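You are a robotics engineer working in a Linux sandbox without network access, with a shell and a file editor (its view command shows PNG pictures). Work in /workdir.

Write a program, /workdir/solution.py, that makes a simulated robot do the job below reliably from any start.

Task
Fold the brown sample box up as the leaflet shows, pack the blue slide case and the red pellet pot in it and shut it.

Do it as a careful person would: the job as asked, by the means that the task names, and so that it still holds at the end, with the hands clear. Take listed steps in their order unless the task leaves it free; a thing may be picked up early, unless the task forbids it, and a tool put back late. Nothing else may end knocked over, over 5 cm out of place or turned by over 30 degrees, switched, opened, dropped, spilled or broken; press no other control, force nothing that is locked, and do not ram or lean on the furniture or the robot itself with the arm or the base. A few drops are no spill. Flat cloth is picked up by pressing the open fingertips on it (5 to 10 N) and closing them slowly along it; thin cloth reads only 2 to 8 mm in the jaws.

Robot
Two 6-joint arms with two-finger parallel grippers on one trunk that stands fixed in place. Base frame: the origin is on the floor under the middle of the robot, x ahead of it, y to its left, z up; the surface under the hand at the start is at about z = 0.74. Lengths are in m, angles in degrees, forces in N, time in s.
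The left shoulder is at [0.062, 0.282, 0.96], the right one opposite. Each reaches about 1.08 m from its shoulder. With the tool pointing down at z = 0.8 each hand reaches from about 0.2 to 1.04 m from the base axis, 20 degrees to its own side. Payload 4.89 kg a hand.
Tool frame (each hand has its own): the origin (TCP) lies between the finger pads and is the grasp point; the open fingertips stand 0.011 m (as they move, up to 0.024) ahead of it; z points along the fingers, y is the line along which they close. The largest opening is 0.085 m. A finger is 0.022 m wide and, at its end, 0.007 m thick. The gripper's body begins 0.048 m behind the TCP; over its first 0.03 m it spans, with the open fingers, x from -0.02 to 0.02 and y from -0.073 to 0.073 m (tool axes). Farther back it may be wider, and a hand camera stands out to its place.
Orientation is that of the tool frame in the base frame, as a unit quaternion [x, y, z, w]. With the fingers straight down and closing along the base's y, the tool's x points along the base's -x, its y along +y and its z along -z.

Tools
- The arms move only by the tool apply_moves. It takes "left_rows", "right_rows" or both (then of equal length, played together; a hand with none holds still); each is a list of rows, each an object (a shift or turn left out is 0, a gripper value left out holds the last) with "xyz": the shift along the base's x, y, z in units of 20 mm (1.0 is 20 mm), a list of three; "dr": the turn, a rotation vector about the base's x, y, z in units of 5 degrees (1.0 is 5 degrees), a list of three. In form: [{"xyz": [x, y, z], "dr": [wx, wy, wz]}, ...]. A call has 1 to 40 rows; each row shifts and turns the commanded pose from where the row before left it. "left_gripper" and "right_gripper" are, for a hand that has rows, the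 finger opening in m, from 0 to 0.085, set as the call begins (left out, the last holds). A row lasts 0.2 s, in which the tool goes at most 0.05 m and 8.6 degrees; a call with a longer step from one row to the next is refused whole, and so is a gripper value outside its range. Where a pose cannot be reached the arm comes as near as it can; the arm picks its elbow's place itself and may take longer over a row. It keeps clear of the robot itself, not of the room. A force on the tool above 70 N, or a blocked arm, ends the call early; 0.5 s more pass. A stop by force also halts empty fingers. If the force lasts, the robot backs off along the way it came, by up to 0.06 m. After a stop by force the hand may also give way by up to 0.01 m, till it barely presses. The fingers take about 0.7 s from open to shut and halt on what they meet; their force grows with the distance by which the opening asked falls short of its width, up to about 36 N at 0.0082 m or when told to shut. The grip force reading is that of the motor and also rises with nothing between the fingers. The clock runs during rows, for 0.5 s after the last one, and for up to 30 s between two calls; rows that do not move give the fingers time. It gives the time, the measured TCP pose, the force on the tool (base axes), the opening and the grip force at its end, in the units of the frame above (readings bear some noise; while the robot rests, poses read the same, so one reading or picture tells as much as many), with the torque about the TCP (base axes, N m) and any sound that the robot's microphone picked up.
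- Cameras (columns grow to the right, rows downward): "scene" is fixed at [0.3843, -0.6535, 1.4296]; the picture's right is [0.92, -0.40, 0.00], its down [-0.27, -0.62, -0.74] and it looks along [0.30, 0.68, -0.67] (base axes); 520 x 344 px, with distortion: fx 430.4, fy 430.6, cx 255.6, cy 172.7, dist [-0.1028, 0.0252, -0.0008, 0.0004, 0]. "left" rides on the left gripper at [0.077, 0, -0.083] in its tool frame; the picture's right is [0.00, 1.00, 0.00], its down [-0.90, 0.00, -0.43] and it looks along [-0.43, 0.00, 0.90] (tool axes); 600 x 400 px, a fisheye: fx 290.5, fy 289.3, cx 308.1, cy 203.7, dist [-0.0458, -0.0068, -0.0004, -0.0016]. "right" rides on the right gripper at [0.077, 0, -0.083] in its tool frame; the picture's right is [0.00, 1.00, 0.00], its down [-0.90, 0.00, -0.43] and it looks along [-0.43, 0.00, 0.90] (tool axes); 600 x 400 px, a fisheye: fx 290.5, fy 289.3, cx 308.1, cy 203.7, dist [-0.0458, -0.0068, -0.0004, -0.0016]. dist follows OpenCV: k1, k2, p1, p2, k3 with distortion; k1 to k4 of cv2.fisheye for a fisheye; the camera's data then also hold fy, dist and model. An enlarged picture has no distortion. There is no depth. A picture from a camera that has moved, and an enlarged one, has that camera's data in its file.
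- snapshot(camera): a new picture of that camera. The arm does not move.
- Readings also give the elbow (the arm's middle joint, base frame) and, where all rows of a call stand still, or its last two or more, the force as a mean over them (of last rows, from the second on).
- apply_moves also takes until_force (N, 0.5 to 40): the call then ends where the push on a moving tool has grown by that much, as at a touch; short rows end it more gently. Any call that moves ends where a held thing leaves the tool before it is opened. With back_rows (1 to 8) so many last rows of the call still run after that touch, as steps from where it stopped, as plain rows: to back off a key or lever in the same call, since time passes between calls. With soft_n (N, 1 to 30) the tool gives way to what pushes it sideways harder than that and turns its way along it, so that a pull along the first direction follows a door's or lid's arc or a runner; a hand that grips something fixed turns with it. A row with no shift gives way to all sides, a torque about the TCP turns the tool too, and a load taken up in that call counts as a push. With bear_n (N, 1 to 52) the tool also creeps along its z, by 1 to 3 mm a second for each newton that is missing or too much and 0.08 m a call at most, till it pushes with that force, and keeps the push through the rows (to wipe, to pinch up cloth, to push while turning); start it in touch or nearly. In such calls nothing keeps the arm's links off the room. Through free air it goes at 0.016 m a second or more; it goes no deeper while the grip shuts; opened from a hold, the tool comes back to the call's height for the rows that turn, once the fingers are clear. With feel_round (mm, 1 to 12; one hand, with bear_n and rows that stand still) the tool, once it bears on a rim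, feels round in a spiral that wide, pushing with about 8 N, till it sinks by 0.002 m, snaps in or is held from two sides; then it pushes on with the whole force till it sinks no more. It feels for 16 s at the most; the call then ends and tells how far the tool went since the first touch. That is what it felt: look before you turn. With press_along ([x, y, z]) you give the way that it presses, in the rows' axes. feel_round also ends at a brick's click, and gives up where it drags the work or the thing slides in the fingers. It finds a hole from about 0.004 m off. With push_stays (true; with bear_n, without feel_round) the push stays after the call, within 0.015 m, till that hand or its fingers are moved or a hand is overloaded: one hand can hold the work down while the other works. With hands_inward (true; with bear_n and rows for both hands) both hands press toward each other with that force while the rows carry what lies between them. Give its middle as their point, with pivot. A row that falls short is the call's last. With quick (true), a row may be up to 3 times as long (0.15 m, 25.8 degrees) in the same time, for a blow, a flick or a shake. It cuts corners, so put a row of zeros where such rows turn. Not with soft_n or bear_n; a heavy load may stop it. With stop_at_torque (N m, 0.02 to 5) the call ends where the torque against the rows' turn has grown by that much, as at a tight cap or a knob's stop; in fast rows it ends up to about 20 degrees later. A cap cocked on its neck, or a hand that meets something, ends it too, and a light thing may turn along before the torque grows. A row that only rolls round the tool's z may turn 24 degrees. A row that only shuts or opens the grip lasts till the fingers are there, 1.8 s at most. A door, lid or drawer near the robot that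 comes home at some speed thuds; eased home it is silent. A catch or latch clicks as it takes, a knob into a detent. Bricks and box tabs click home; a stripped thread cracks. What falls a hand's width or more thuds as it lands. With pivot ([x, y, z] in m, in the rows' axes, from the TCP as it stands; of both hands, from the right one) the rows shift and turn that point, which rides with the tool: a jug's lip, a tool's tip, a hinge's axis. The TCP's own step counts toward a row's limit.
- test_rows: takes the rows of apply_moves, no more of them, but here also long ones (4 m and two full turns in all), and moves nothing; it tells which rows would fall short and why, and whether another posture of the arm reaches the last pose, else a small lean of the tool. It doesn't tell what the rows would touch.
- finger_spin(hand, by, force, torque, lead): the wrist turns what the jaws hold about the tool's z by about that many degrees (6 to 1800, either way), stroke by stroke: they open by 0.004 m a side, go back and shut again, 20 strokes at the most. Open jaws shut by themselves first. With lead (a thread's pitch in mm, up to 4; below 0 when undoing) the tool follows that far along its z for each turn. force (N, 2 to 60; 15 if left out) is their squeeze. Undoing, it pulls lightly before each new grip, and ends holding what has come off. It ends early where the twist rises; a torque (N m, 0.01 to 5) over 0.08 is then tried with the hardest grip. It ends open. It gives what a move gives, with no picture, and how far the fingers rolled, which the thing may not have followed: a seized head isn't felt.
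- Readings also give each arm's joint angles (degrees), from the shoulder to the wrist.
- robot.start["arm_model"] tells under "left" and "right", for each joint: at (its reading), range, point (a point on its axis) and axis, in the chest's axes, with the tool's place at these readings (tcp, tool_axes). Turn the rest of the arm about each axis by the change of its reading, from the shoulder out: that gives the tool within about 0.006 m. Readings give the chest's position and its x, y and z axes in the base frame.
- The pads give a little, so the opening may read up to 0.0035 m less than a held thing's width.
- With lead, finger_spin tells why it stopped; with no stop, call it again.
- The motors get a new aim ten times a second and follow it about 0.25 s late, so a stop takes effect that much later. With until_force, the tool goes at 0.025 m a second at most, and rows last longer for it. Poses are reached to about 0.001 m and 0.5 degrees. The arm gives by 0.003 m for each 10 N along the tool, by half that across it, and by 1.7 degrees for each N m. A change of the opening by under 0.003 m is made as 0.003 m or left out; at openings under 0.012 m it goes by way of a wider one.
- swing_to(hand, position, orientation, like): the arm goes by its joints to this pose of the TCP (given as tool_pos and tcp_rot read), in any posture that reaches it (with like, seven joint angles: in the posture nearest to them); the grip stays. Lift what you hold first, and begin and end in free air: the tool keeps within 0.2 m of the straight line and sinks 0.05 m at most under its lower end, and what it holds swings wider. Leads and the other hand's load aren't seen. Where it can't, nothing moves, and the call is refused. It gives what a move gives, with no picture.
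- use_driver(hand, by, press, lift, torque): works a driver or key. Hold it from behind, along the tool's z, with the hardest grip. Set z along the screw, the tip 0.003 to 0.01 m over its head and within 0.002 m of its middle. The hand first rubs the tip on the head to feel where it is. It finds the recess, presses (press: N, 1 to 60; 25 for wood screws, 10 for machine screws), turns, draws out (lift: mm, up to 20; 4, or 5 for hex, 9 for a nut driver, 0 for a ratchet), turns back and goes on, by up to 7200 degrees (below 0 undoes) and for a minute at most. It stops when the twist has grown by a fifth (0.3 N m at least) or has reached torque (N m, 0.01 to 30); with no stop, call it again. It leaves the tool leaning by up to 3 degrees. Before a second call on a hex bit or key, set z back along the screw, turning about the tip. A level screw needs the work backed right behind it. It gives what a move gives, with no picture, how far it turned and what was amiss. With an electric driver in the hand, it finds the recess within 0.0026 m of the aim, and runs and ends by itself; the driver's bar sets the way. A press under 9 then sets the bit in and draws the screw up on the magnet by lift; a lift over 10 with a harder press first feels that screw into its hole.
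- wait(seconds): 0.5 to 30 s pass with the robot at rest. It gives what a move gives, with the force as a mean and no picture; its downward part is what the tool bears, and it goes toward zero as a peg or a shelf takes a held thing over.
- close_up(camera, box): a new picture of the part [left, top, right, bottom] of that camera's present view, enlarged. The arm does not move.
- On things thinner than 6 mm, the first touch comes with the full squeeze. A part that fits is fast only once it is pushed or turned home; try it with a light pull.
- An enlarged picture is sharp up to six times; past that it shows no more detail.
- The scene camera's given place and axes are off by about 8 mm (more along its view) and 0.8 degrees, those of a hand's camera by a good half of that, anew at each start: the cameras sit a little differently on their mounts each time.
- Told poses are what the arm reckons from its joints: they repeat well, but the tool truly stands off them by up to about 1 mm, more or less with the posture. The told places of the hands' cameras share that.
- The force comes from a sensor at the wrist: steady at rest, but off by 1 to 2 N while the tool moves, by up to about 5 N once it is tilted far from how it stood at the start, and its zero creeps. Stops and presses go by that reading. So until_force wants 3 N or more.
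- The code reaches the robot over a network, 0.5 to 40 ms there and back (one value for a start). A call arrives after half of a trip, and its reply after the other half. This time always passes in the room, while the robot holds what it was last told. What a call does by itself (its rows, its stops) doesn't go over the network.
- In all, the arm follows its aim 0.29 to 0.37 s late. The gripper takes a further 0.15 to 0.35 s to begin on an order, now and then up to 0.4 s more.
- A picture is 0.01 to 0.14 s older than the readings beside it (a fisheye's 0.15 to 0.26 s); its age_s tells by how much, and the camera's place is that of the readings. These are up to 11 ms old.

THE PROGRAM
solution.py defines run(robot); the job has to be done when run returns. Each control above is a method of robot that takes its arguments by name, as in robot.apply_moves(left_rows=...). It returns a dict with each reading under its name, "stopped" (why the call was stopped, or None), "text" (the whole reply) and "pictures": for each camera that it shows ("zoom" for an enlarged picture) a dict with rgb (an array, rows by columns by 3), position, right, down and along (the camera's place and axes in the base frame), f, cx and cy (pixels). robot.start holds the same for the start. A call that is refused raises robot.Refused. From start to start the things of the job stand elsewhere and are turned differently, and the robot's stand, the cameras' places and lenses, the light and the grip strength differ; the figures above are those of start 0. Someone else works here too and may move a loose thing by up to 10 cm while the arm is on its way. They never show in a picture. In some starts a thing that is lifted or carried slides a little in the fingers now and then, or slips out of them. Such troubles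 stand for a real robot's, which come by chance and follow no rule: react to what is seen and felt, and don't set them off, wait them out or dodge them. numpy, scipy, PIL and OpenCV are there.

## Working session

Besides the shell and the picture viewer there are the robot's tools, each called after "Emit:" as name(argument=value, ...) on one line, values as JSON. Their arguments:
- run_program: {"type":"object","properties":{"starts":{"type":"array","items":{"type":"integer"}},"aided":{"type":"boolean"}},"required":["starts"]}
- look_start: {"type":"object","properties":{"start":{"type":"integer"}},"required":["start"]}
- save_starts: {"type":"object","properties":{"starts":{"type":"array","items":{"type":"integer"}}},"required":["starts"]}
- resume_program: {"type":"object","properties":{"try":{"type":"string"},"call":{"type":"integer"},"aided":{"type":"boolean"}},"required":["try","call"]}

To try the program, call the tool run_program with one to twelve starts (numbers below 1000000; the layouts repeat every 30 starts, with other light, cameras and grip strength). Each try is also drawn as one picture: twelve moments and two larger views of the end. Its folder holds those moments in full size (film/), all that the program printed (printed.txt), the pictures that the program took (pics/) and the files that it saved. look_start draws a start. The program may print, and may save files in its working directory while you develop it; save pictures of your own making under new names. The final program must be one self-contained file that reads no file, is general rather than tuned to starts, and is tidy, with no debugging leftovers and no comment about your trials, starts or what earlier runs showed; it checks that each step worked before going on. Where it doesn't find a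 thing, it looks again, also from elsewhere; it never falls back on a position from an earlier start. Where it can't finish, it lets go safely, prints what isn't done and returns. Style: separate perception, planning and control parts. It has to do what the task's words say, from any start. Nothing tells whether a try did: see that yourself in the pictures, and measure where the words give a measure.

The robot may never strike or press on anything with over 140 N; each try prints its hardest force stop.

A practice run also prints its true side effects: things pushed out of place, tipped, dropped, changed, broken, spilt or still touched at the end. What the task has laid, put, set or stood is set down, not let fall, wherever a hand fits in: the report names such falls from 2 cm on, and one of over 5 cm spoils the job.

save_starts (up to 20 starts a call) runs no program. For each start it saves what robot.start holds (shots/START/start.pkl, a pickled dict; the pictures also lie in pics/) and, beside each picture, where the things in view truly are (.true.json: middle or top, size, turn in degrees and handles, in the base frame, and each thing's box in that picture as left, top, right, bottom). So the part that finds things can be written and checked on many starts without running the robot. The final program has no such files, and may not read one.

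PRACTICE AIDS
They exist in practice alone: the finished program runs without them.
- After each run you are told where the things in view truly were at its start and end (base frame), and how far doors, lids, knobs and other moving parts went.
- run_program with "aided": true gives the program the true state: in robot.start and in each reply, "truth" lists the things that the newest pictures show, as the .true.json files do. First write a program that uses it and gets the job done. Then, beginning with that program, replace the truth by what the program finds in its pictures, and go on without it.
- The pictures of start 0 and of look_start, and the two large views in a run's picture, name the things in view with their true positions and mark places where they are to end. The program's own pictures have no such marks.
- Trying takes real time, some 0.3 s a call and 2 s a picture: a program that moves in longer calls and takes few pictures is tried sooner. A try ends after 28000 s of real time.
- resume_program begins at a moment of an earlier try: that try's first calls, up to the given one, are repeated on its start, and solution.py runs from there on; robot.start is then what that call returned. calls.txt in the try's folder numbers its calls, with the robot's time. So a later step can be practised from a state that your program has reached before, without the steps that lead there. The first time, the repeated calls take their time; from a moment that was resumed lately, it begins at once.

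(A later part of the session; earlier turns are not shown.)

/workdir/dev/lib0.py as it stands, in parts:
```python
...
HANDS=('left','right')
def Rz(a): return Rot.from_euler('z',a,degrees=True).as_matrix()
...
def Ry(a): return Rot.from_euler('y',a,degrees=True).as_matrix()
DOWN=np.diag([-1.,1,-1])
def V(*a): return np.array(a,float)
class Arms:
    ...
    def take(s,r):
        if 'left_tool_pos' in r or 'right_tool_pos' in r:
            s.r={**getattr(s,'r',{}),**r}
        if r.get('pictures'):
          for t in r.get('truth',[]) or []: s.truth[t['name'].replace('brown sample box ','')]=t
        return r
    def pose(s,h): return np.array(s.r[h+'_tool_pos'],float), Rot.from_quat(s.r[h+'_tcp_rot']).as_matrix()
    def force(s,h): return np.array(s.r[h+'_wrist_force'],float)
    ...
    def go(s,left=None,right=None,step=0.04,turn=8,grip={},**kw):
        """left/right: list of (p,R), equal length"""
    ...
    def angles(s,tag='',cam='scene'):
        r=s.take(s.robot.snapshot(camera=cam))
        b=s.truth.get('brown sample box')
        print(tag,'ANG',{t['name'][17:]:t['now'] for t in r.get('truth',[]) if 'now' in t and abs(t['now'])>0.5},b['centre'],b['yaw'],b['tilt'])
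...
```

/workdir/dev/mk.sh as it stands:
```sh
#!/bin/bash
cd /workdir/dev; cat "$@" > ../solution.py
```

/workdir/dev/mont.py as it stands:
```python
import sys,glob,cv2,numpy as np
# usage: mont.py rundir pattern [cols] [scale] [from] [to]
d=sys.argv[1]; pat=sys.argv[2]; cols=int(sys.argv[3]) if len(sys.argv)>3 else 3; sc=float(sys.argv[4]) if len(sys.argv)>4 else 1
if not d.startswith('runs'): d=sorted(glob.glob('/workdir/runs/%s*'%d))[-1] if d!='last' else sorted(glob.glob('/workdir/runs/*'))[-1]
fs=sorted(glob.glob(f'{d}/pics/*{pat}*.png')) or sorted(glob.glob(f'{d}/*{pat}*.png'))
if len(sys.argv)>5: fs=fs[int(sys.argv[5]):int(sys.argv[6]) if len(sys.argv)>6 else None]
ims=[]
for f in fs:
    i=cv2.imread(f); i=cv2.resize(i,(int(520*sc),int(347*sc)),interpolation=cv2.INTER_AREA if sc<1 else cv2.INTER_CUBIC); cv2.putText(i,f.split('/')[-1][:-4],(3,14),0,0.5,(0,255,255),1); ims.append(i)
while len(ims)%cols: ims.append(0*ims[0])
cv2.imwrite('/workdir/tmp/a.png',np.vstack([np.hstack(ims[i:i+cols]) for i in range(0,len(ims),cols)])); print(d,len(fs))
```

View /workdir/tmp/a.png

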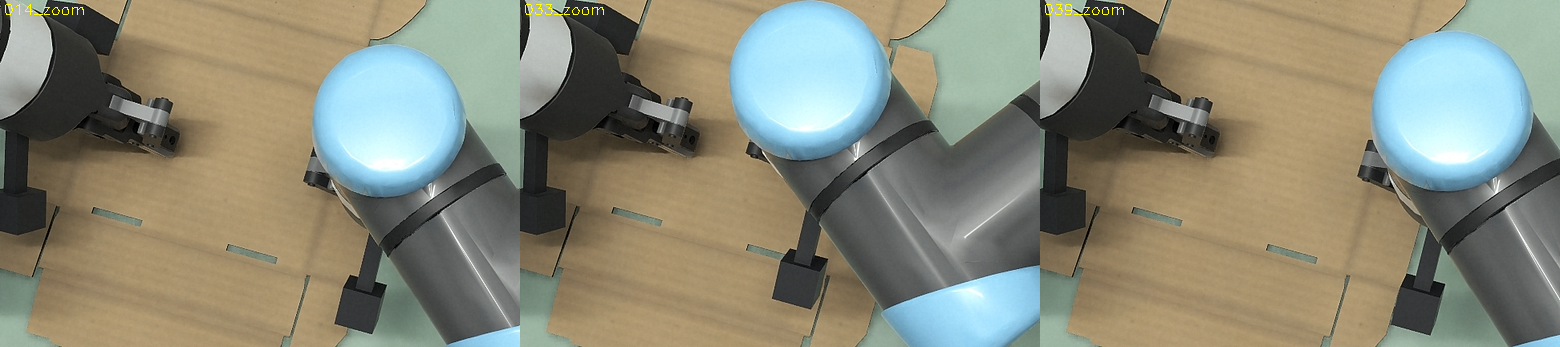

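```bash
cd /workdir; cat > dev/e1.py <<'EOF'
def run(robot):
    A=Arms(robot)
    b=A.truth['brown sample box']; C=V(*b['centre'][:2],0.74); B=Rz(b['yaw'])
    def W(x,y,z): return C+B@V(x,y,z)
    TIP=0.0236
    def tip(P,R): return (P-R[:,2]*TIP,R)
    def rep(tag):
        print(tag,*['%s tip%s F%s'%(h[0],np.round((A.pose(h)[0]+A.pose(h)[1][:,2]*TIP-C)@B*1e3,1),np.round(A.force(h)@B,1)) for h in HANDS])
    def hz(h): A.take(robot.close_up(camera=h,box=[218,200,398,320]))
    RL=B@Ry(-25)@Rz(90)@DOWN
    RR=B@Ry(0)@Rz(90)@DOWN
    r=A.go(left=tip(W(-0.03,0,0.10),RL),right=tip(W(0.145,0,0.10),RR),grip={'left':0,'right':0})
    A.go(left=tip(W(-0.03,0,0.015),RL),right=tip(W(0.145,0,0.012),RR)); rep('')
    A.go(left=tip(W(-0.03,0,-0.002),RL),right=tip(W(0.145,0,0.0003),RR),step=0.004); rep('down')
    robot.snapshot(camera='right'); hz('right')
    for x in [0.142,0.141,0.140,0.139,0.138]:
        A.go(right=tip(W(x,0,0.0003),RR)); rep('x %.3f'%x)
    hz('right')
    p0,R=A.cmd['right']
    for th in [2,4,7,10,20,30,45,60,75,90]:
        t=np.radians(th); L=0.0415
        A.go(right=(p0+B@V(L*(np.cos(t)-1),0,L*np.sin(t)*(1 if th<50 else 0.8)),R),step=0.004); rep('arc %d'%th)
        if th in (4,10,30,60,90): hz('right'); print({k:v['now'] for k,v in A.truth.items() if abs(v.get('now',0))>0.5})
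    p,R=A.cmd['right']
    A.go(right=(p+B@V(0.06,0,0),R),step=0.01); rep('away'); A.angles(cam='right')
    robot.wait(seconds=5); A.angles(cam='right')
EOF
dev/mk.sh lib0.py e1.py
```

```text
(no output)
```

Emit:
run_program(starts=[1], aided=true)

```text
start 1: the program ran to its end; ended at 27 s after 30 calls; force stops 0; side effects: sample box is still touched; picture: runs/004_start1/film.png
truly, at the start (base frame, m): brown sample box middle [0.472, 0.139, 0.741], turned -105.0 degrees; blue slide case middle [0.569, -0.28, 0.753], turned -143.0 degrees; brown sample box inside top [0.473, 0.139, 0.743], turned -105.0 degrees; red pellet pot middle [0.528, -0.217, 0.753], turned -157.0 degrees; grey sample tray middle [0.548, -0.247, 0.744], turned -147.0 degrees; brown sample box left back ear middle [0.584, 0.225, 0.741], turned to 0.0 degrees (shut 90.0, open 0.0); brown sample box left side middle [0.501, 0.247, 0.741], turned to 0.0 degrees (shut 90.0, open 0.0); brown sample box left lid wing middle [0.664, 0.193, 0.741], turned to 0.0 degrees (shut 90.0, open 0.0); yellow lens cloth middle [0.63, -0.482, 0.762], its own corners [[0.596, -0.401, 0.741], [0.587, -0.474, 0.758], [0.646, -0.615, 0.741], [0.599, -0.498, 0.768]], 18% lying open; brown sample box back wall middle [0.556, 0.116, 0.741], turned to -0.0 degrees (shut 90.0, open 0.0); brown sample box lid middle [0.635, 0.095, 0.741], turned to -0.0 degrees (shut 90.0, open 0.0); brown sample box left front ear middle [0.415, 0.27, 0.741], turned to -0.0 degrees (shut 90.0, open 0.0); brown sample box front wall middle [0.387, 0.162, 0.741], turned to -0.0 degrees (shut 90.0, open 0.0); brown sample box lid flap middle [0.71, 0.075, 0.741], turned to 0.0 degrees (shut 90.0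, open 0.0); brown sample box wall top middle [0.364, 0.168, 0.741], turned to -0.0 degrees (shut 90.0, open 0.0); brown sample box right back ear middle [0.526, 0.009, 0.741], turned to 0.0 degrees (shut 90.0, open 0.0)
truly, at the end (base frame, m): brown sample box middle [0.472, 0.139, 0.741], turned -105.0 degrees; blue slide case middle [0.569, -0.28, 0.753], turned -143.0 degrees; brown sample box inside top [0.473, 0.139, 0.743], turned -105.0 degrees; red pellet pot middle [0.528, -0.217, 0.753], turned -157.0 degrees; brown sample box right side middle [0.443, 0.031, 0.741], turned to 0.0 degrees (shut 90.0, open 0.0); brown sample box left side middle [0.501, 0.247, 0.741], turned to 0.0 degrees (shut 90.0, open 0.0); brown sample box back wall middle [0.556, 0.116, 0.741], turned to 0.0 degrees (shut 90.0, open 0.0); brown sample box front wall middle [0.388, 0.162, 0.741], turned to -0.0 degrees (shut 90.0, open 0.0); brown sample box right back ear middle [0.526, 0.009, 0.742], turned to 0.0 degrees (shut 90.0, open 0.0); brown sample box right front ear middle [0.357, 0.054, 0.742], turned to 0.0 degrees (shut 90.0, open 0.0); brown sample box left back ear middle [0.584, 0.225, 0.741], turned to 0.0 degrees (shut 90.0, open 0.0); brown sample box left front ear middle [0.415, 0.27, 0.742], turned to -0.0 degrees (shut 90.0, open 0.0); brown sample box wall top middle [0.364, 0.168, 0.742], turned to -0.0 degrees (shut 90.0, open 0.0); brown sample box inner wall middle [0.342, 0.174, 0.742], turned to -0.0 degrees (shut 90.0, open 0.0); brown sample box lid middle [0.635, 0.095, 0.741], turned to -0.0 degrees (shut 90.0, open 0.0); brown sample box left lid wing middle [0.664, 0.193, 0.741], turned to 0.0 degrees (shut 90.0, open 0.0)
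truly, parts that move: brown sample box left back ear turns from 90 (shut) to 0 (open) degrees: 0 at the start, 0 to 0 on the way, 0 at the end; brown sample box left side turns from 90 (shut) to 0 (open) degrees: 0 at the start, 0 to 0 on the way, 0 at the end; brown sample box left lid wing turns from 90 (shut) to 0 (open) degrees: 0 at the start, 0 to 0 on the way, 0 at the end; brown sample box back wall turns from 90 (shut) to 0 (open) degrees: -0 at the start, -0 to -0 on the way, 0 at the end; brown sample box lid turns from 90 (shut) to 0 (open) degrees: -0 at the start, -0 to -0 on the way, -0 at the end; brown sample box left front ear turns from 90 (shut) to 0 (open) degrees: -0 at the start, -0 to -0 on the way, -0 at the end; brown sample box front wall turns from 90 (shut) to 0 (open) degrees: -0 at the start, -0 to -0 on the way, -0 at the end; brown sample box lid flap turns from 90 (shut) to 0 (open) degrees: 0 at the start, 0 to 0 on the way, 0 at the end
 l tip[-29.5   0.3  15.3] F[-1.2  0.4 -0.2] r tip[144.5  -0.1  12.1] F[0.1 0.1 0.6]
down l tip[-29.8   0.5   3.6] F[-0.8 -3.3 15.5] r tip[144.4  -0.1   0.6] F[0.5 0.2 0. ]
x 0.142 l tip[-29.8   0.5   3.5] F[-0.5 -3.3 15.2] r tip[142.1  -0.4   0.9] F[ 0.2 -0.   0.2]
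x 0.141 l tip[-29.8   0.5   3.5] F[-0.5 -3.6 16. ] r tip[140.6  -0.   -0.1] F[ 0.3 -0.1 -0.4]
x 0.140 l tip[-29.8   0.5   3.5] F[-0.3 -3.1 15.3] r tip[139.7  -0.8   0.3] F[-0.1  0.2 -0.2]
x 0.139 l tip[-29.8   0.5   3.5] F[-0.6 -3.2 15.3] r tip[139.    0.1   0.5] F[1.9 0.8 0.7]
x 0.138 l tip[-29.8   0.5   3.6] F[-0.8 -3.  15.1] r tip[138.3  -0.2   1.9] F[1.7 0.9 3.3]
arc 2 l tip[-29.9   0.6   3.5] F[-0.7 -3.2 15.5] r tip[137.5  -0.3   2.5] F[0.5 0.6 2.1]
arc 4 l tip[-29.9   0.6   3.5] F[-0.7 -3.4 15.7] r tip[137.7  -0.6   2.7] F[0.2 0.6 0.4]
{}
arc 7 l tip[-29.9   0.6   3.5] F[-0.7 -3.1 15.5] r tip[137.7   0.1   5.6] F[-0.1 -0.   0. ]
arc 10 l tip[-29.9   0.6   3.6] F[-0.6 -3.4 15.8] r tip[137.   -0.7   7.9] F[ 0.1  0.3 -0.3]
{}
arc 20 l tip[-29.9   0.6   3.6] F[-0.8 -3.  15.1] r tip[134.8  -0.6  14.5] F[-0.   0.4 -0.8]
arc 30 l tip[-29.9   0.6   3.5] F[-0.8 -3.  15.3] r tip[132.    0.2  21.2] F[ 0.1 -0.5 -0.1]
{}
arc 45 l tip[-29.9   0.6   3.5] F[-0.6 -2.8 15.4] r tip[125.6   0.1  30. ] F[ 0.1  0.1 -0.4]
arc 60 l tip[-29.9   0.7   3.5] F[-0.6 -3.1 15.9] r tip[117.1  -0.4  29.3] F[ 0.4  0.  -0.1]
{}
arc 75 l tip[-29.9   0.7   3.5] F[-0.5 -2.9 15.3] r tip[107.   -0.3  32.9] F[ 0.1  0.2 -0.1]
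arc 90 l tip[-29.9   0.7   3.6] F[-0.2 -2.5 15.2] r tip[96.1 -0.7 33.4] F[ 0.7 -0.1  0. ]
{}
away l tip[-29.9   0.7   3.6] F[-1.  -2.9 15. ] r tip[156.2  -0.5  33.4] F[-0.7 -0.2 -0.2]
 ANG {} [0.472, 0.139, 0.741] -105.0 0
 ANG {} [0.472, 0.139, 0.741] -105.0 0
```

```bash
cd /workdir; head -22 $(ls -d runs/* | tail -1)/printed.txt; python3 dev/mont.py last zoom 4 0.75
```

```text
 l tip[-29.5   0.3  15.3] F[-1.2  0.4 -0.2] r tip[144.5  -0.1  12.1] F[0.1 0.1 0.6]
down l tip[-29.8   0.5   3.6] F[-0.8 -3.3 15.5] r tip[144.4  -0.1   0.6] F[0.5 0.2 0. ]
x 0.142 l tip[-29.8   0.5   3.5] F[-0.5 -3.3 15.2] r tip[142.1  -0.4   0.9] F[ 0.2 -0.   0.2]
x 0.141 l tip[-29.8   0.5   3.5] F[-0.5 -3.6 16. ] r tip[140.6  -0.   -0.1] F[ 0.3 -0.1 -0.4]
x 0.140 l tip[-29.8   0.5   3.5] F[-0.3 -3.1 15.3] r tip[139.7  -0.8   0.3] F[-0.1  0.2 -0.2]
x 0.139 l tip[-29.8   0.5   3.5] F[-0.6 -3.2 15.3] r tip[139.    0.1   0.5] F[1.9 0.8 0.7]
x 0.138 l tip[-29.8   0.5   3.6] F[-0.8 -3.  15.1] r tip[138.3  -0.2   1.9] F[1.7 0.9 3.3]
arc 2 l tip[-29.9   0.6   3.5] F[-0.7 -3.2 15.5] r tip[137.5  -0.3   2.5] F[0.5 0.6 2.1]
arc 4 l tip[-29.9   0.6   3.5] F[-0.7 -3.4 15.7] r tip[137.7  -0.6   2.7] F[0.2 0.6 0.4]
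{}
arc 7 l tip[-29.9   0.6   3.5] F[-0.7 -3.1 15.5] r tip[137.7   0.1   5.6] F[-0.1 -0.   0. ]
arc 10 l tip[-29.9   0.6   3.6] F[-0.6 -3.4 15.8] r tip[137.   -0.7   7.9] F[ 0.1  0.3 -0.3]
{}
arc 20 l tip[-29.9   0.6   3.6] F[-0.8 -3.  15.1] r tip[134.8  -0.6  14.5] F[-0.   0.4 -0.8]
arc 30 l tip[-29.9   0.6   3.5] F[-0.8 -3.  15.3] r tip[132.    0.2  21.2] F[ 0.1 -0.5 -0.1]
{}
arc 45 l tip[-29.9   0.6   3.5] F[-0.6 -2.8 15.4] r tip[125.6   0.1  30. ] F[ 0.1  0.1 -0.4]
arc 60 l tip[-29.9   0.7   3.5] F[-0.6 -3.1 15.9] r tip[117.1  -0.4  29.3] F[ 0.4  0.  -0.1]
{}
arc 75 l tip[-29.9   0.7   3.5] F[-0.5 -2.9 15.3] r tip[107.   -0.3  32.9] F[ 0.1  0.2 -0.1]
arc 90 l tip[-29.9   0.7   3.6] F[-0.2 -2.5 15.2] r tip[96.1 -0.7 33.4] F[ 0.7 -0.1  0. ]
{}
/workdir/runs/004_start1 7
```

View /workdir/tmp/a.png

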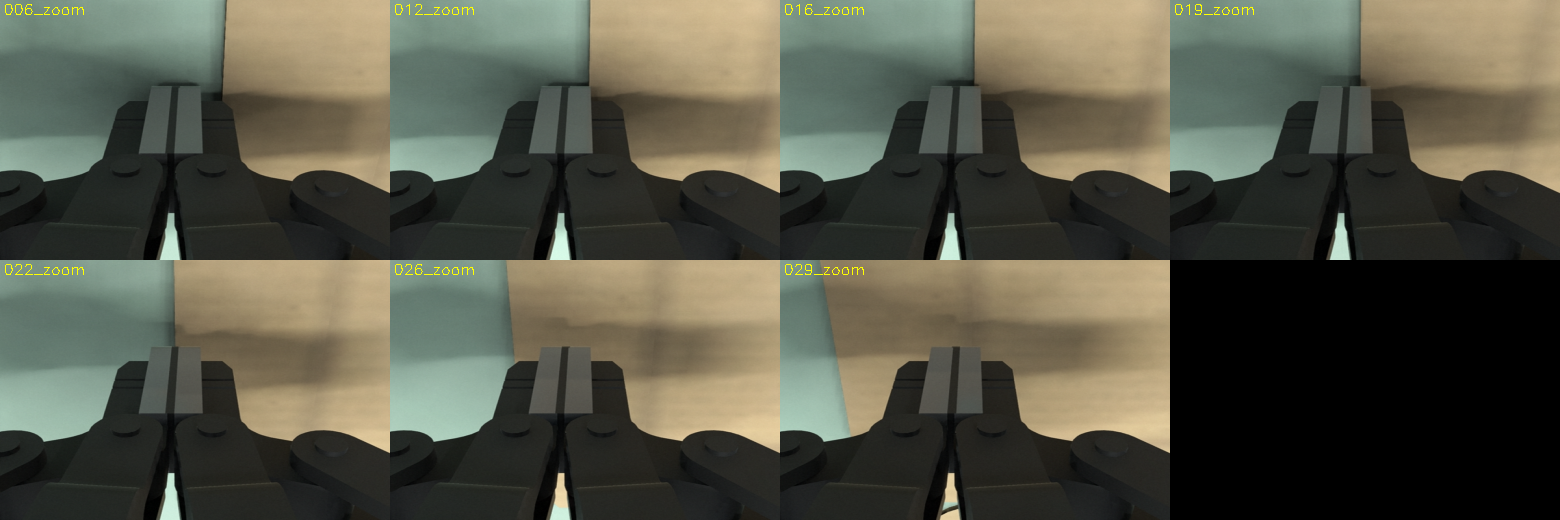

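```bash
cd /workdir; cat > dev/e1.py <<'EOF'
def run(robot):
    A=Arms(robot)
    b=A.truth['brown sample box']; C=V(*b['centre'][:2],0.74); B=Rz(b['yaw'])
    def W(x,y,z): return C+B@V(x,y,z)
    TIP=0.0236
    def tip(P,R): return (P-R[:,2]*TIP,R)
    def rep(tag):
        print(tag,*['%s tip%s F%s w%.4f'%(h[0],np.round((A.pose(h)[0]+A.pose(h)[1][:,2]*TIP-C)@B*1e3,1),np.round(A.force(h)@B,1),A.r[h+'_gripper_width']) for h in HANDS])
    for roll,tilt in [(90,0),(90,20),(90,45),(180,20),(180,45)]:
        RL=B@Ry(-tilt)@Rz(roll)@DOWN
        RR=B@Ry(tilt)@Rz(180-roll)@DOWN
        z0=(0.0075 if roll==90 else 0.011)*np.sin(np.radians(tilt))
        print('roll',roll,'tilt',tilt,'corner',z0)
        A.go(left=tip(W(-0.05,0,0.03),RL),right=tip(W(0.18,0,0.03),RR),grip={'left':0,'right':0})
        for dz in [3,1,0,-1,-2,-3,-4,-6]:
            A.go(left=tip(W(-0.05,0,0.003+z0+dz/1e3),RL),right=tip(W(0.18,0,z0+dz/1e3),RR),step=0.005); rep(dz)
        A.go(left=tip(W(-0.05,0,0.03),RL),right=tip(W(0.18,0,0.03),RR))
EOF
dev/mk.sh lib0.py e1.py
```

```text
(no output)
```

Emit:
run_program(starts=[1])

```text
start 1: the program crashed; ended at 0 s after 0 calls; force stops 0; side effects: none; picture: runs/005_start1/film.png
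truly, at the start (base frame, m): brown sample box middle [0.472, 0.139, 0.741], turned -105.0 degrees; blue slide case middle [0.569, -0.28, 0.753], turned -143.0 degrees; brown sample box inside top [0.473, 0.139, 0.743], turned -105.0 degrees; red pellet pot middle [0.528, -0.217, 0.753], turned -157.0 degrees; grey sample tray middle [0.548, -0.247, 0.744], turned -147.0 degrees; brown sample box left back ear middle [0.584, 0.225, 0.741], turned to 0.0 degrees (shut 90.0, open 0.0); brown sample box left side middle [0.501, 0.247, 0.741], turned to 0.0 degrees (shut 90.0, open 0.0); brown sample box left lid wing middle [0.664, 0.193, 0.741], turned to 0.0 degrees (shut 90.0, open 0.0); yellow lens cloth middle [0.63, -0.482, 0.762], its own corners [[0.596, -0.401, 0.741], [0.587, -0.474, 0.758], [0.646, -0.615, 0.741], [0.599, -0.498, 0.768]], 18% lying open; brown sample box back wall middle [0.556, 0.116, 0.741], turned to -0.0 degrees (shut 90.0, open 0.0); brown sample box lid middle [0.635, 0.095, 0.741], turned to -0.0 degrees (shut 90.0, open 0.0); brown sample box left front ear middle [0.415, 0.27, 0.741], turned to -0.0 degrees (shut 90.0, open 0.0); brown sample box front wall middle [0.387, 0.162, 0.741], turned to -0.0 degrees (shut 90.0, open 0.0); brown sample box lid flap middle [0.71, 0.075, 0.741], turned to 0.0 degrees (shut 90.0, open 0.0); brown sample box wall top middle [0.364, 0.168, 0.741], turned to -0.0 degrees (shut 90.0, open 0.0); brown sample box right back ear middle [0.526, 0.009, 0.741], turned to 0.0 degrees (shut 90.0, open 0.0)
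truly, at the end (base frame, m): brown sample box middle [0.472, 0.139, 0.741], turned -105.0 degrees; blue slide case middle [0.569, -0.28, 0.753], turned -143.0 degrees; brown sample box inside top [0.473, 0.139, 0.743], turned -105.0 degrees; red pellet pot middle [0.528, -0.217, 0.753], turned -157.0 degrees; grey sample tray middle [0.548, -0.247, 0.744], turned -147.0 degrees; brown sample box left back ear middle [0.584, 0.225, 0.741], turned to 0.0 degrees (shut 90.0, open 0.0); brown sample box left side middle [0.501, 0.247, 0.741], turned to 0.0 degrees (shut 90.0, open 0.0); brown sample box left lid wing middle [0.664, 0.193, 0.741], turned to 0.0 degrees (shut 90.0, open 0.0); yellow lens cloth middle [0.63, -0.482, 0.762], its own corners [[0.596, -0.401, 0.741], [0.587, -0.474, 0.758], [0.646, -0.615, 0.741], [0.599, -0.498, 0.768]], 18% lying open; brown sample box back wall middle [0.556, 0.116, 0.741], turned to -0.0 degrees (shut 90.0, open 0.0); brown sample box lid middle [0.635, 0.095, 0.741], turned to -0.0 degrees (shut 90.0, open 0.0); brown sample box left front ear middle [0.415, 0.27, 0.741], turned to -0.0 degrees (shut 90.0, open 0.0); brown sample box front wall middle [0.387, 0.162, 0.741], turned to -0.0 degrees (shut 90.0, open 0.0); brown sample box lid flap middle [0.71, 0.075, 0.741], turned to 0.0 degrees (shut 90.0, open 0.0); brown sample box wall top middle [0.364, 0.168, 0.741], turned to -0.0 degrees (shut 90.0, open 0.0); brown sample box right back ear middle [0.526, 0.009, 0.741], turned to 0.0 degrees (shut 90.0, open 0.0)
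truly, parts that move: brown sample box left back ear turns from 90 (shut) to 0 (open) degrees: 0 at the start, 0 to 0 on the way, 0 at the end; brown sample box left side turns from 90 (shut) to 0 (open) degrees: 0 at the start, 0 to 0 on the way, 0 at the end; brown sample box left lid wing turns from 90 (shut) to 0 (open) degrees: 0 at the start, 0 to 0 on the way, 0 at the end; brown sample box back wall turns from 90 (shut) to 0 (open) degrees: -0 at the start, -0 to -0 on the way, -0 at the end; brown sample box lid turns from 90 (shut) to 0 (open) degrees: -0 at the start, -0 to -0 on the way, -0 at the end; brown sample box left front ear turns from 90 (shut) to 0 (open) degrees: -0 at the start, -0 to -0 on the way, -0 at the end; brown sample box front wall turns from 90 (shut) to 0 (open) degrees: -0 at the start, -0 to -0 on the way, -0 at the end; brown sample box lid flap turns from 90 (shut) to 0 (open) degrees: 0 at the start, 0 to 0 on the way, 0 at the end
Traceback (most recent call last):
  File "solution.py", line 58, in run
    b=A.truth['brown sample box']; C=V(*b['centre'][:2],0.74); B=Rz(b['yaw'])
      ~~~~~~~^^^^^^^^^^^^^^^^^^^^
KeyError: 'brown sample box'
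```

Emit:
run_program(starts=[1], aided=true)

```text
start 1: the program ran to its end; ended at 50 s after 50 calls; force stops 0; side effects: none; picture: runs/006_start1/film.png
truly, at the start (base frame, m): brown sample box middle [0.472, 0.139, 0.741], turned -105.0 degrees; blue slide case middle [0.569, -0.28, 0.753], turned -143.0 degrees; brown sample box inside top [0.473, 0.139, 0.743], turned -105.0 degrees; red pellet pot middle [0.528, -0.217, 0.753], turned -157.0 degrees; grey sample tray middle [0.548, -0.247, 0.744], turned -147.0 degrees; brown sample box left back ear middle [0.584, 0.225, 0.741], turned to 0.0 degrees (shut 90.0, open 0.0); brown sample box left side middle [0.501, 0.247, 0.741], turned to 0.0 degrees (shut 90.0, open 0.0); brown sample box left lid wing middle [0.664, 0.193, 0.741], turned to 0.0 degrees (shut 90.0, open 0.0); yellow lens cloth middle [0.63, -0.482, 0.762], its own corners [[0.596, -0.401, 0.741], [0.587, -0.474, 0.758], [0.646, -0.615, 0.741], [0.599, -0.498, 0.768]], 18% lying open; brown sample box back wall middle [0.556, 0.116, 0.741], turned to -0.0 degrees (shut 90.0, open 0.0); brown sample box lid middle [0.635, 0.095, 0.741], turned to -0.0 degrees (shut 90.0, open 0.0); brown sample box left front ear middle [0.415, 0.27, 0.741], turned to -0.0 degrees (shut 90.0, open 0.0); brown sample box front wall middle [0.387, 0.162, 0.741], turned to -0.0 degrees (shut 90.0, open 0.0); brown sample box lid flap middle [0.71, 0.075, 0.741], turned to 0.0 degrees (shut 90.0, open 0.0); brown sample box wall top middle [0.364, 0.168, 0.741], turned to -0.0 degrees (shut 90.0, open 0.0); brown sample box right back ear middle [0.526, 0.009, 0.741], turned to 0.0 degrees (shut 90.0, open 0.0)
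truly, at the end (base frame, m): brown sample box middle [0.472, 0.14, 0.742], turned -105.0 degrees; blue slide case middle [0.569, -0.28, 0.753], turned -143.0 degrees; brown sample box inside top [0.473, 0.139, 0.743], turned -105.0 degrees; red pellet pot middle [0.528, -0.217, 0.753], turned -157.0 degrees; brown sample box left side middle [0.501, 0.248, 0.742], turned to 0.0 degrees (shut 90.0, open 0.0); brown sample box right side middle [0.443, 0.031, 0.742], turned to 0.0 degrees (shut 90.0, open 0.0); brown sample box left back ear middle [0.584, 0.225, 0.742], turned to 0.0 degrees (shut 90.0, open 0.0); brown sample box left front ear middle [0.415, 0.271, 0.742], turned to 0.0 degrees (shut 90.0, open 0.0); brown sample box back wall middle [0.556, 0.117, 0.742], turned to 0.0 degrees (shut 90.0, open 0.0); brown sample box front wall middle [0.387, 0.162, 0.742], turned to 0.0 degrees (shut 90.0, open 0.0); brown sample box right back ear middle [0.526, 0.009, 0.742], turned to 0.0 degrees (shut 90.0, open 0.0); brown sample box right front ear middle [0.357, 0.055, 0.742], turned to 0.0 degrees (shut 90.0, open 0.0); brown sample box wall top middle [0.364, 0.169, 0.742], turned to -0.0 degrees (shut 90.0, open 0.0); brown sample box inner wall middle [0.342, 0.175, 0.742], turned to -0.0 degrees (shut 90.0, open 0.0); brown sample box left lid wing middle [0.664, 0.194, 0.742], turned to 0.0 degrees (shut 90.0, open 0.0); brown sample box lid middle [0.635, 0.096, 0.742], turned to -0.0 degrees (shut 90.0, open 0.0)
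truly, parts that move: brown sample box left back ear turns from 90 (shut) to 0 (open) degrees: 0 at the start, 0 to 0 on the way, 0 at the end; brown sample box left side turns from 90 (shut) to 0 (open) degrees: 0 at the start, 0 to 0 on the way, 0 at the end; brown sample box left lid wing turns from 90 (shut) to 0 (open) degrees: 0 at the start, 0 to 0 on the way, 0 at the end; brown sample box back wall turns from 90 (shut) to 0 (open) degrees: -0 at the start, -0 to -0 on the way, 0 at the end; brown sample box lid turns from 90 (shut) to 0 (open) degrees: -0 at the start, -0 to -0 on the way, -0 at the end; brown sample box left front ear turns from 90 (shut) to 0 (open) degrees: -0 at the start, -0 to -0 on the way, 0 at the end; brown sample box front wall turns from 90 (shut) to 0 (open) degrees: -0 at the start, -0 to -0 on the way, 0 at the end; brown sample box lid flap turns from 90 (shut) to 0 (open) degrees: 0 at the start, 0 to 0 on the way, 0 at the end
0
1 l tip[-50.3   0.    9. ] F[-3.   1.5 -0.4] w0.0000 r tip[180.4  -0.1   7. ] F[-1.2  0.8 -1.1] w0.0000
0 l tip[-50.3  -0.3   7.9] F[-2.4  1.3 -0.5] w0.0000 r tip[180.4   0.1   6. ] F[-1.1  0.7 -1.2] w0.0000
-1 l tip[-50.2  -0.1   6.8] F[-2.5  1.3 -0.4] w0.0000 r tip[180.5   0.1   5. ] F[-1.3  0.7 -1.2] w0.0000
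-2 l tip[-50.2  -0.1   6.3] F[-2.8  1.3  1.6] w0.0000 r tip[180.5  -0.    4.1] F[-1.5  0.7 -1. ] w0.0000
-3 l tip[-50.2  -0.1   6.3] F[-2.6  0.7  3.5] w0.0000 r tip[180.6   0.2   3. ] F[-1.8  0.8 -0.9] w0.0000
-4 l tip[-50.2  -0.    6.4] F[-2.1  0.2  7. ] w0.0000 r tip[180.6   0.1   3. ] F[-1.6  0.7  1.5] w0.0000
-6 l tip[-50.3  -0.    6.4] F[-1.5 -1.1 13.7] w0.0000 r tip[180.5   0.1   3. ] F[-2.1  0.8  7.1] w0.0000
roll 180 tilt 20 corner 0.0037622215765823557
3 l tip[-50.5   0.5  10. ] F[-1.6  0.4 -0.8] w0.0000 r tip[180.3   0.2   7.8] F[ 0.2  0.1 -0.3] w0.0000
1 l tip[-50.5   0.6   7.9] F[-2.1  0.6 -0.4] w0.0000 r tip[180.2   0.2   5.3] F[-0.7  0.1 -0.3] w0.0000
0 l tip[-50.5   0.3   6.7] F[-1.8  1.3 -0.7] w0.0000 r tip[180.2   0.2   4.6] F[-0.3  0.1 -1. ] w0.0000
-1 l tip[-50.5   0.3   6.5] F[-1.2  0.5  2.4] w0.0000 r tip[180.1   0.2   3.7] F[-0.5  0.4 -0.6] w0.0000
-2 l tip[-50.6   0.3   6.4] F[-1.   0.2  5.2] w0.0000 r tip[180.1   0.3   3.5] F[-0.8  0.2  2.3] w0.0000
-3 l tip[-50.5   0.4   6.3] F[-0.5 -0.7  8.2] w0.0000 r tip[180.1   0.3   3.5] F[-1.3  0.6  4.8] w0.0000
-4 l tip[-50.5   0.4   6.2] F[-0.7 -0.9 11. ] w0.0000 r tip[180.1   0.3   3.5] F[-0.7 -0.1  7.9] w0.0000
-6 l tip[-50.7   0.5   6.4] F[-0.8 -1.6 14. ] w0.0000 r tip[180.1   0.3   3.4] F[ 0.1 -1.  13. ] w0.0000
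roll 180 tilt 45 corner 0.007778174593052021
3 l tip[-50.2   0.6  13.4] F[-2.5  1.  -0.3] w0.0000 r tip[180.2  -0.2  12. ] F[-1.4  1.3 -0.4] w0.0000
1 l tip[-50.2   0.3  11.9] F[-2.9  1.3  0. ] w0.0000 r tip[180.1  -0.3   9.8] F[-1.1  0.7 -1. ] w0.0000
0 l tip[-50.2   0.4  10.8] F[-2.7  1.7  0.9] w0.0000 r tip[180.   -0.    8.8] F[-1.4  1.  -1.1] w0.0000
-1 l tip[-50.2   0.4  10.7] F[-2.5  1.1  2.7] w0.0000 r tip[180.1  -0.1   8. ] F[-0.6  0.9 -1.6] w0.0000
-2 l tip[-50.3   0.4  10.6] F[-2.5  0.3  6. ] w0.0000 r tip[180.1  -0.2   7.5] F[-1.4  0.7  0.3] w0.0000
-3 l tip[-50.2   0.4  10.6] F[-2.2 -0.1  9.6] w0.0000 r tip[180.3  -0.2   7.4] F[-1.8  0.8  4.4] w0.0000
-4 l tip[-50.2   0.5  10.5] F[-1.6 -0.6 13.1] w0.0000 r tip[180.3  -0.2   7.5] F[-1.6  0.7  7.1] w0.0000
-6 l tip[-50.4   0.5  10.4] F[-1.  -1.3 19.9] w0.0000 r tip[180.3  -0.3   7.4] F[-1.4  0.3 12. ] w0.0000
```

```bash
cd /workdir; head -18 $(ls -d runs/* | tail -1)/printed.txt
```

```text
roll 90 tilt 0 corner 0.0
3 l tip[-50.2   0.1   5.6] F[-0.  -0.2  0.6] w0.0000 r tip[180.1  -0.1   3.2] F[ 0.  -0.1  0.5] w0.0000
1 l tip[-50.4   0.2   3.5] F[ 0.2  0.1 -0.1] w0.0000 r tip[180.3   0.2   1.3] F[ 0.2  0.4 -0.1] w0.0000
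0 l tip[-50.3   0.4   3.2] F[ 0.2 -0.   1.9] w0.0000 r tip[180.2  -0.2   0.1] F[0.1 0.  0.1] w0.0000
-1 l tip[-50.3   0.4   3.2] F[ 0.1 -0.5  5.1] w0.0000 r tip[180.2  -0.2  -0.3] F[ 0.2 -0.3  2. ] w0.0000
-2 l tip[-50.3   0.4   3.1] F[ 0.3 -0.6  5. ] w0.0000 r tip[180.2  -0.2  -0.3] F[-0.2 -0.4  3.1] w0.0000
-3 l tip[-50.3   0.4   3.1] F[ 0.1 -1.2  7.4] w0.0000 r tip[180.2  -0.2  -0.3] F[ 0.4 -0.3  5.4] w0.0000
-4 l tip[-50.3   0.4   3. ] F[-0.  -1.5 10.5] w0.0000 r tip[180.2  -0.2  -0.3] F[ 1.3 -0.6  8. ] w0.0000
-6 l tip[-50.2   0.4   2.8] F[-0.3 -3.  15.5] w0.0000 r tip[180.2  -0.2  -0.4] F[ 2.1 -1.1 13.4] w0.0000
roll 90 tilt 20 corner 0.002565151074942515
3 l tip[-50.3   0.2   8. ] F[-0.6  0.6 -0.4] w0.0000 r tip[179.7   0.3   5.7] F[-0.4  0.3  0. ] w0.0000
1 l tip[-50.2   0.4   5.7] F[-1.   0.5 -0.7] w0.0000 r tip[179.7   0.5   3.8] F[-0.9  0.4 -0.4] w0.0000
0 l tip[-50.2   0.1   5. ] F[-0.9  1.  -1.1] w0.0000 r tip[179.8   0.4   3. ] F[-1.   0.3 -0.3] w0.0000
-1 l tip[-50.2   0.2   4.5] F[-1.4  1.1  1.1] w0.0000 r tip[179.7   0.3   2. ] F[-0.2  0.7 -0.8] w0.0000
-2 l tip[-50.2   0.2   4.4] F[-1.2  0.8  2. ] w0.0000 r tip[179.8   0.5   1.1] F[-0.3  0.5 -0.7] w0.0000
-3 l tip[-50.3   0.2   4.1] F[-1.1  0.3  4.2] w0.0000 r tip[179.9   0.6   1.1] F[-1.1  0.2  1.8] w0.0000
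-4 l tip[-50.3   0.2   4. ] F[-0.8 -0.1  7.3] w0.0000 r tip[179.9   0.6   1.1] F[-0.4 -0.1  4.5] w0.0000
-6 l tip[-50.2   0.1   3.3] F[-1.  -1.8 12.9] w0.0000 r tip[179.9   0.5   1. ] F[-0.2 -0.6  9.6] w0.0000
```

```bash
cd /workdir; cat > dev/e1.py <<'EOF'
def run(robot):
    A=Arms(robot)
    b=A.truth['brown sample box']; C=V(*b['centre'][:2],0.74); B=Rz(b['yaw'])
    def W(x,y,z): return C+B@V(x,y,z)
    TIP=0.0233
    def tip(P,R): return (P-R[:,2]*TIP,R)
    def rep(tag):
        print(tag,*['%s tip%s F%s'%(h[0],np.round((A.pose(h)[0]+A.pose(h)[1][:,2]*TIP-C)@B*1e3,1),np.round(A.force(h)@B,1)) for h in HANDS])
    def hz(h): A.take(robot.close_up(camera=h,box=[158,140,458,340])); print('     ',{k:v['now'] for k,v in A.truth.items() if abs(v.get('now',0))>0.5})
    RL=B@Ry(-25)@Rz(0)@DOWN
    RR=B@Ry(0)@Rz(180)@DOWN
    r=A.go(left=tip(W(-0.03,0,0.10),RL),right=tip(W(0.15,0,0.10),RR),grip={'left':0,'right':0})
    A.go(left=tip(W(-0.03,0,0.015),RL),right=tip(W(0.15,0,0.012),RR)); rep('')
    A.go(left=tip(W(-0.03,0,0.000),RL),right=tip(W(0.15,0,0.0003),RR),step=0.004); rep('down')
    for x in [0.145,0.144,0.143,0.142]:
        A.go(right=tip(W(x,0,0.0003),RR)); rep('x %.3f'%x)
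    hz('right')
    p0,R=A.cmd['right']
    for th in [2,4,7,10,20,30,45,60,75,90]:
        t=np.radians(th); L=0.0415
        A.go(right=(p0+B@V(L*(np.cos(t)-1),0,L*np.sin(t)*(1 if th<50 else 0.8)),R),step=0.004); rep('arc %d'%th)
        if th in (4,10,30,60,90): hz('right')
    p,R=A.cmd['right']
    A.go(right=(p+B@V(0.06,0,0),R),step=0.01); rep('away'); hz('right')
    robot.wait(seconds=5); hz('right')
EOF
dev/mk.sh lib0.py e1.py
```

```text
(no output)
```

Emit:
run_program(starts=[1], aided=true)

```text
start 1: the program ran to its end; ended at 27 s after 27 calls; force stops 0; side effects: sample box is still touched; picture: runs/007_start1/film.png
truly, at the start (base frame, m): brown sample box middle [0.472, 0.139, 0.741], turned -105.0 degrees; blue slide case middle [0.569, -0.28, 0.753], turned -143.0 degrees; brown sample box inside top [0.473, 0.139, 0.743], turned -105.0 degrees; red pellet pot middle [0.528, -0.217, 0.753], turned -157.0 degrees; grey sample tray middle [0.548, -0.247, 0.744], turned -147.0 degrees; brown sample box left back ear middle [0.584, 0.225, 0.741], turned to 0.0 degrees (shut 90.0, open 0.0); brown sample box left side middle [0.501, 0.247, 0.741], turned to 0.0 degrees (shut 90.0, open 0.0); brown sample box left lid wing middle [0.664, 0.193, 0.741], turned to 0.0 degrees (shut 90.0, open 0.0); yellow lens cloth middle [0.63, -0.482, 0.762], its own corners [[0.596, -0.401, 0.741], [0.587, -0.474, 0.758], [0.646, -0.615, 0.741], [0.599, -0.498, 0.768]], 18% lying open; brown sample box back wall middle [0.556, 0.116, 0.741], turned to -0.0 degrees (shut 90.0, open 0.0); brown sample box lid middle [0.635, 0.095, 0.741], turned to -0.0 degrees (shut 90.0, open 0.0); brown sample box left front ear middle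 [0.415, 0.27, 0.741], turned to -0.0 degrees (shut 90.0, open 0.0); brown sample box front wall middle [0.387, 0.162, 0.741], turned to -0.0 degrees (shut 90.0, open 0.0); brown sample box lid flap middle [0.71, 0.075, 0.741], turned to 0.0 degrees (shut 90.0, open 0.0); brown sample box wall top middle [0.364, 0.168, 0.741], turned to -0.0 degrees (shut 90.0, open 0.0); brown sample box right back ear middle [0.526, 0.009, 0.741], turned to 0.0 degrees (shut 90.0, open 0.0)
truly, at the end (base frame, m): brown sample box middle [0.472, 0.139, 0.741], turned -105.0 degrees; blue slide case middle [0.569, -0.28, 0.753], turned -143.0 degrees; brown sample box inside top [0.474, 0.139, 0.743], turned -105.0 degrees; red pellet pot middle [0.528, -0.217, 0.753], turned -157.0 degrees; brown sample box right side middle [0.443, 0.031, 0.742], turned to 0.8 degrees (shut 90.0, open 0.0); brown sample box left side middle [0.501, 0.248, 0.741], turned to 0.0 degrees (shut 90.0, open 0.0); brown sample box back wall middle [0.556, 0.117, 0.741], turned to 0.0 degrees (shut 90.0, open 0.0); brown sample box front wall middle [0.388, 0.162, 0.741], turned to -0.0 degrees (shut 90.0, open 0.0); brown sample box right back ear middle [0.527, 0.009, 0.742], turned to 0.0 degrees (shut 90.0, open 0.0); brown sample box right front ear middle [0.357, 0.054, 0.742], turned to 0.0 degrees (shut 90.0, open 0.0); brown sample box left back ear middle [0.585, 0.225, 0.741], turned to 0.0 degrees (shut 90.0, open 0.0); brown sample box left front ear middle [0.416, 0.271, 0.742], turned to -0.0 degrees (shut 90.0, open 0.0); brown sample box wall top middle [0.365, 0.168, 0.742], turned to -0.0 degrees (shut 90.0, open 0.0); brown sample box inner wall middle [0.342, 0.174, 0.742], turned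 to -0.0 degrees (shut 90.0, open 0.0); brown sample box lid middle [0.636, 0.095, 0.742], turned to -0.0 degrees (shut 90.0, open 0.0); brown sample box left lid wing middle [0.665, 0.193, 0.741], turned to 0.0 degrees (shut 90.0, open 0.0)
truly, parts that move: brown sample box left back ear turns from 90 (shut) to 0 (open) degrees: 0 at the start, 0 to 0 on the way, 0 at the end; brown sample box left side turns from 90 (shut) to 0 (open) degrees: 0 at the start, 0 to 0 on the way, 0 at the end; brown sample box left lid wing turns from 90 (shut) to 0 (open) degrees: 0 at the start, 0 to 0 on the way, 0 at the end; brown sample box back wall turns from 90 (shut) to 0 (open) degrees: -0 at the start, -0 to -0 on the way, 0 at the end; brown sample box lid turns from 90 (shut) to 0 (open) degrees: -0 at the start, -0 to -0 on the way, -0 at the end; brown sample box left front ear turns from 90 (shut) to 0 (open) degrees: -0 at the start, -0 to -0 on the way, -0 at the end; brown sample box front wall turns from 90 (shut) to 0 (open) degrees: -0 at the start, -0 to -0 on the way, -0 at the end; brown sample box lid flap turns from 90 (shut) to 0 (open) degrees: 0 at the start, 0 to 0 on the way, 0 at the end
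 l tip[-30.    0.1  15. ] F[-2.2  0.2 -0.3] r tip[149.1  -0.4  12.8] F[ 0.3 -0.   0.6]
down l tip[-30.2   0.    7.5] F[ 0.5 -4.7 22.6] r tip[149.4  -0.8   1.2] F[-0.2  0.3  0.4]
x 0.145 l tip[-30.2   0.    7.5] F[ 0.5 -4.9 22.2] r tip[144.2  -0.8   0.9] F[ 1.3 -0.1  0.5]
x 0.144 l tip[-30.2   0.    7.5] F[ 0.5 -4.6 21.9] r tip[144.2  -1.    1.2] F[ 2.9 -0.5  0.2]
x 0.143 l tip[-30.2   0.2   7.5] F[ 0.5 -4.4 22.2] r tip[144.2  -0.8   1.2] F[ 5.4 -0.1  1. ]
x 0.142 l tip[-30.4   0.2   7.5] F[-0.5 -4.3 21.7] r tip[143.9  -0.8   1.2] F[7.9 0.2 1.1]
      {}
arc 2 l tip[-30.5   0.3   7.5] F[-0.7 -4.3 22.1] r tip[144.   -0.9   2. ] F[ 5.4 -0.  -0.8]
arc 4 l tip[-30.6   0.3   7.5] F[-0.6 -4.2 22. ] r tip[143.8  -0.8   3. ] F[ 5.1  0.  -0.8]
      {'right side': 2.4}
arc 7 l tip[-30.6   0.3   7.5] F[-0.9 -4.3 21.8] r tip[143.4  -0.9   4.9] F[ 7.1  1.  -1.3]
arc 10 l tip[-30.7   0.3   7.5] F[-0.5 -4.1 21.8] r tip[140.3  -0.9   8.2] F[ 0.1  0.  -0.2]
      {'right side': 0.8}
arc 20 l tip[-30.7   0.3   7.5] F[-0.6 -4.  21.9] r tip[138.6  -0.8  15.2] F[-0.4  0.2 -0.4]
arc 30 l tip[-30.7   0.4   7.5] F[-0.7 -3.6 21.4] r tip[135.7  -1.   22.1] F[-0.4  0.5 -0.3]
      {'right side': 0.8}
arc 45 l tip[-30.7   0.4   7.5] F[-0.5 -3.8 21.7] r tip[129.2  -0.5  30.4] F[ 0.2  0.4 -0.2]
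arc 60 l tip[-30.6   0.4   7.5] F[-0.9 -4.1 22.3] r tip[120.7  -0.6  30.2] F[ 0.1  0.2 -0.1]
      {'right side': 0.8}
arc 75 l tip[-30.6   0.4   7.5] F[-0.7 -4.  21.9] r tip[111.2  -0.4  33.3] F[ 0.9 -0.2 -0.3]
arc 90 l tip[-30.6   0.4   7.5] F[-0.6 -3.6 21.9] r tip[100.3  -0.7  34.7] F[ 0.1 -0.3 -0.4]
      {'right side': 0.8}
away l tip[-30.5   0.4   7.3] F[-0.5 -3.6 21.7] r tip[160.2  -0.7  34.5] F[-0.3 -0.2  0. ]
      {'right side': 0.8}
      {'right side': 0.8}
```

```bash
cd /workdir; python3 dev/mont.py last zoom 4 0.75
```

```text
/workdir/runs/007_start1 8
```

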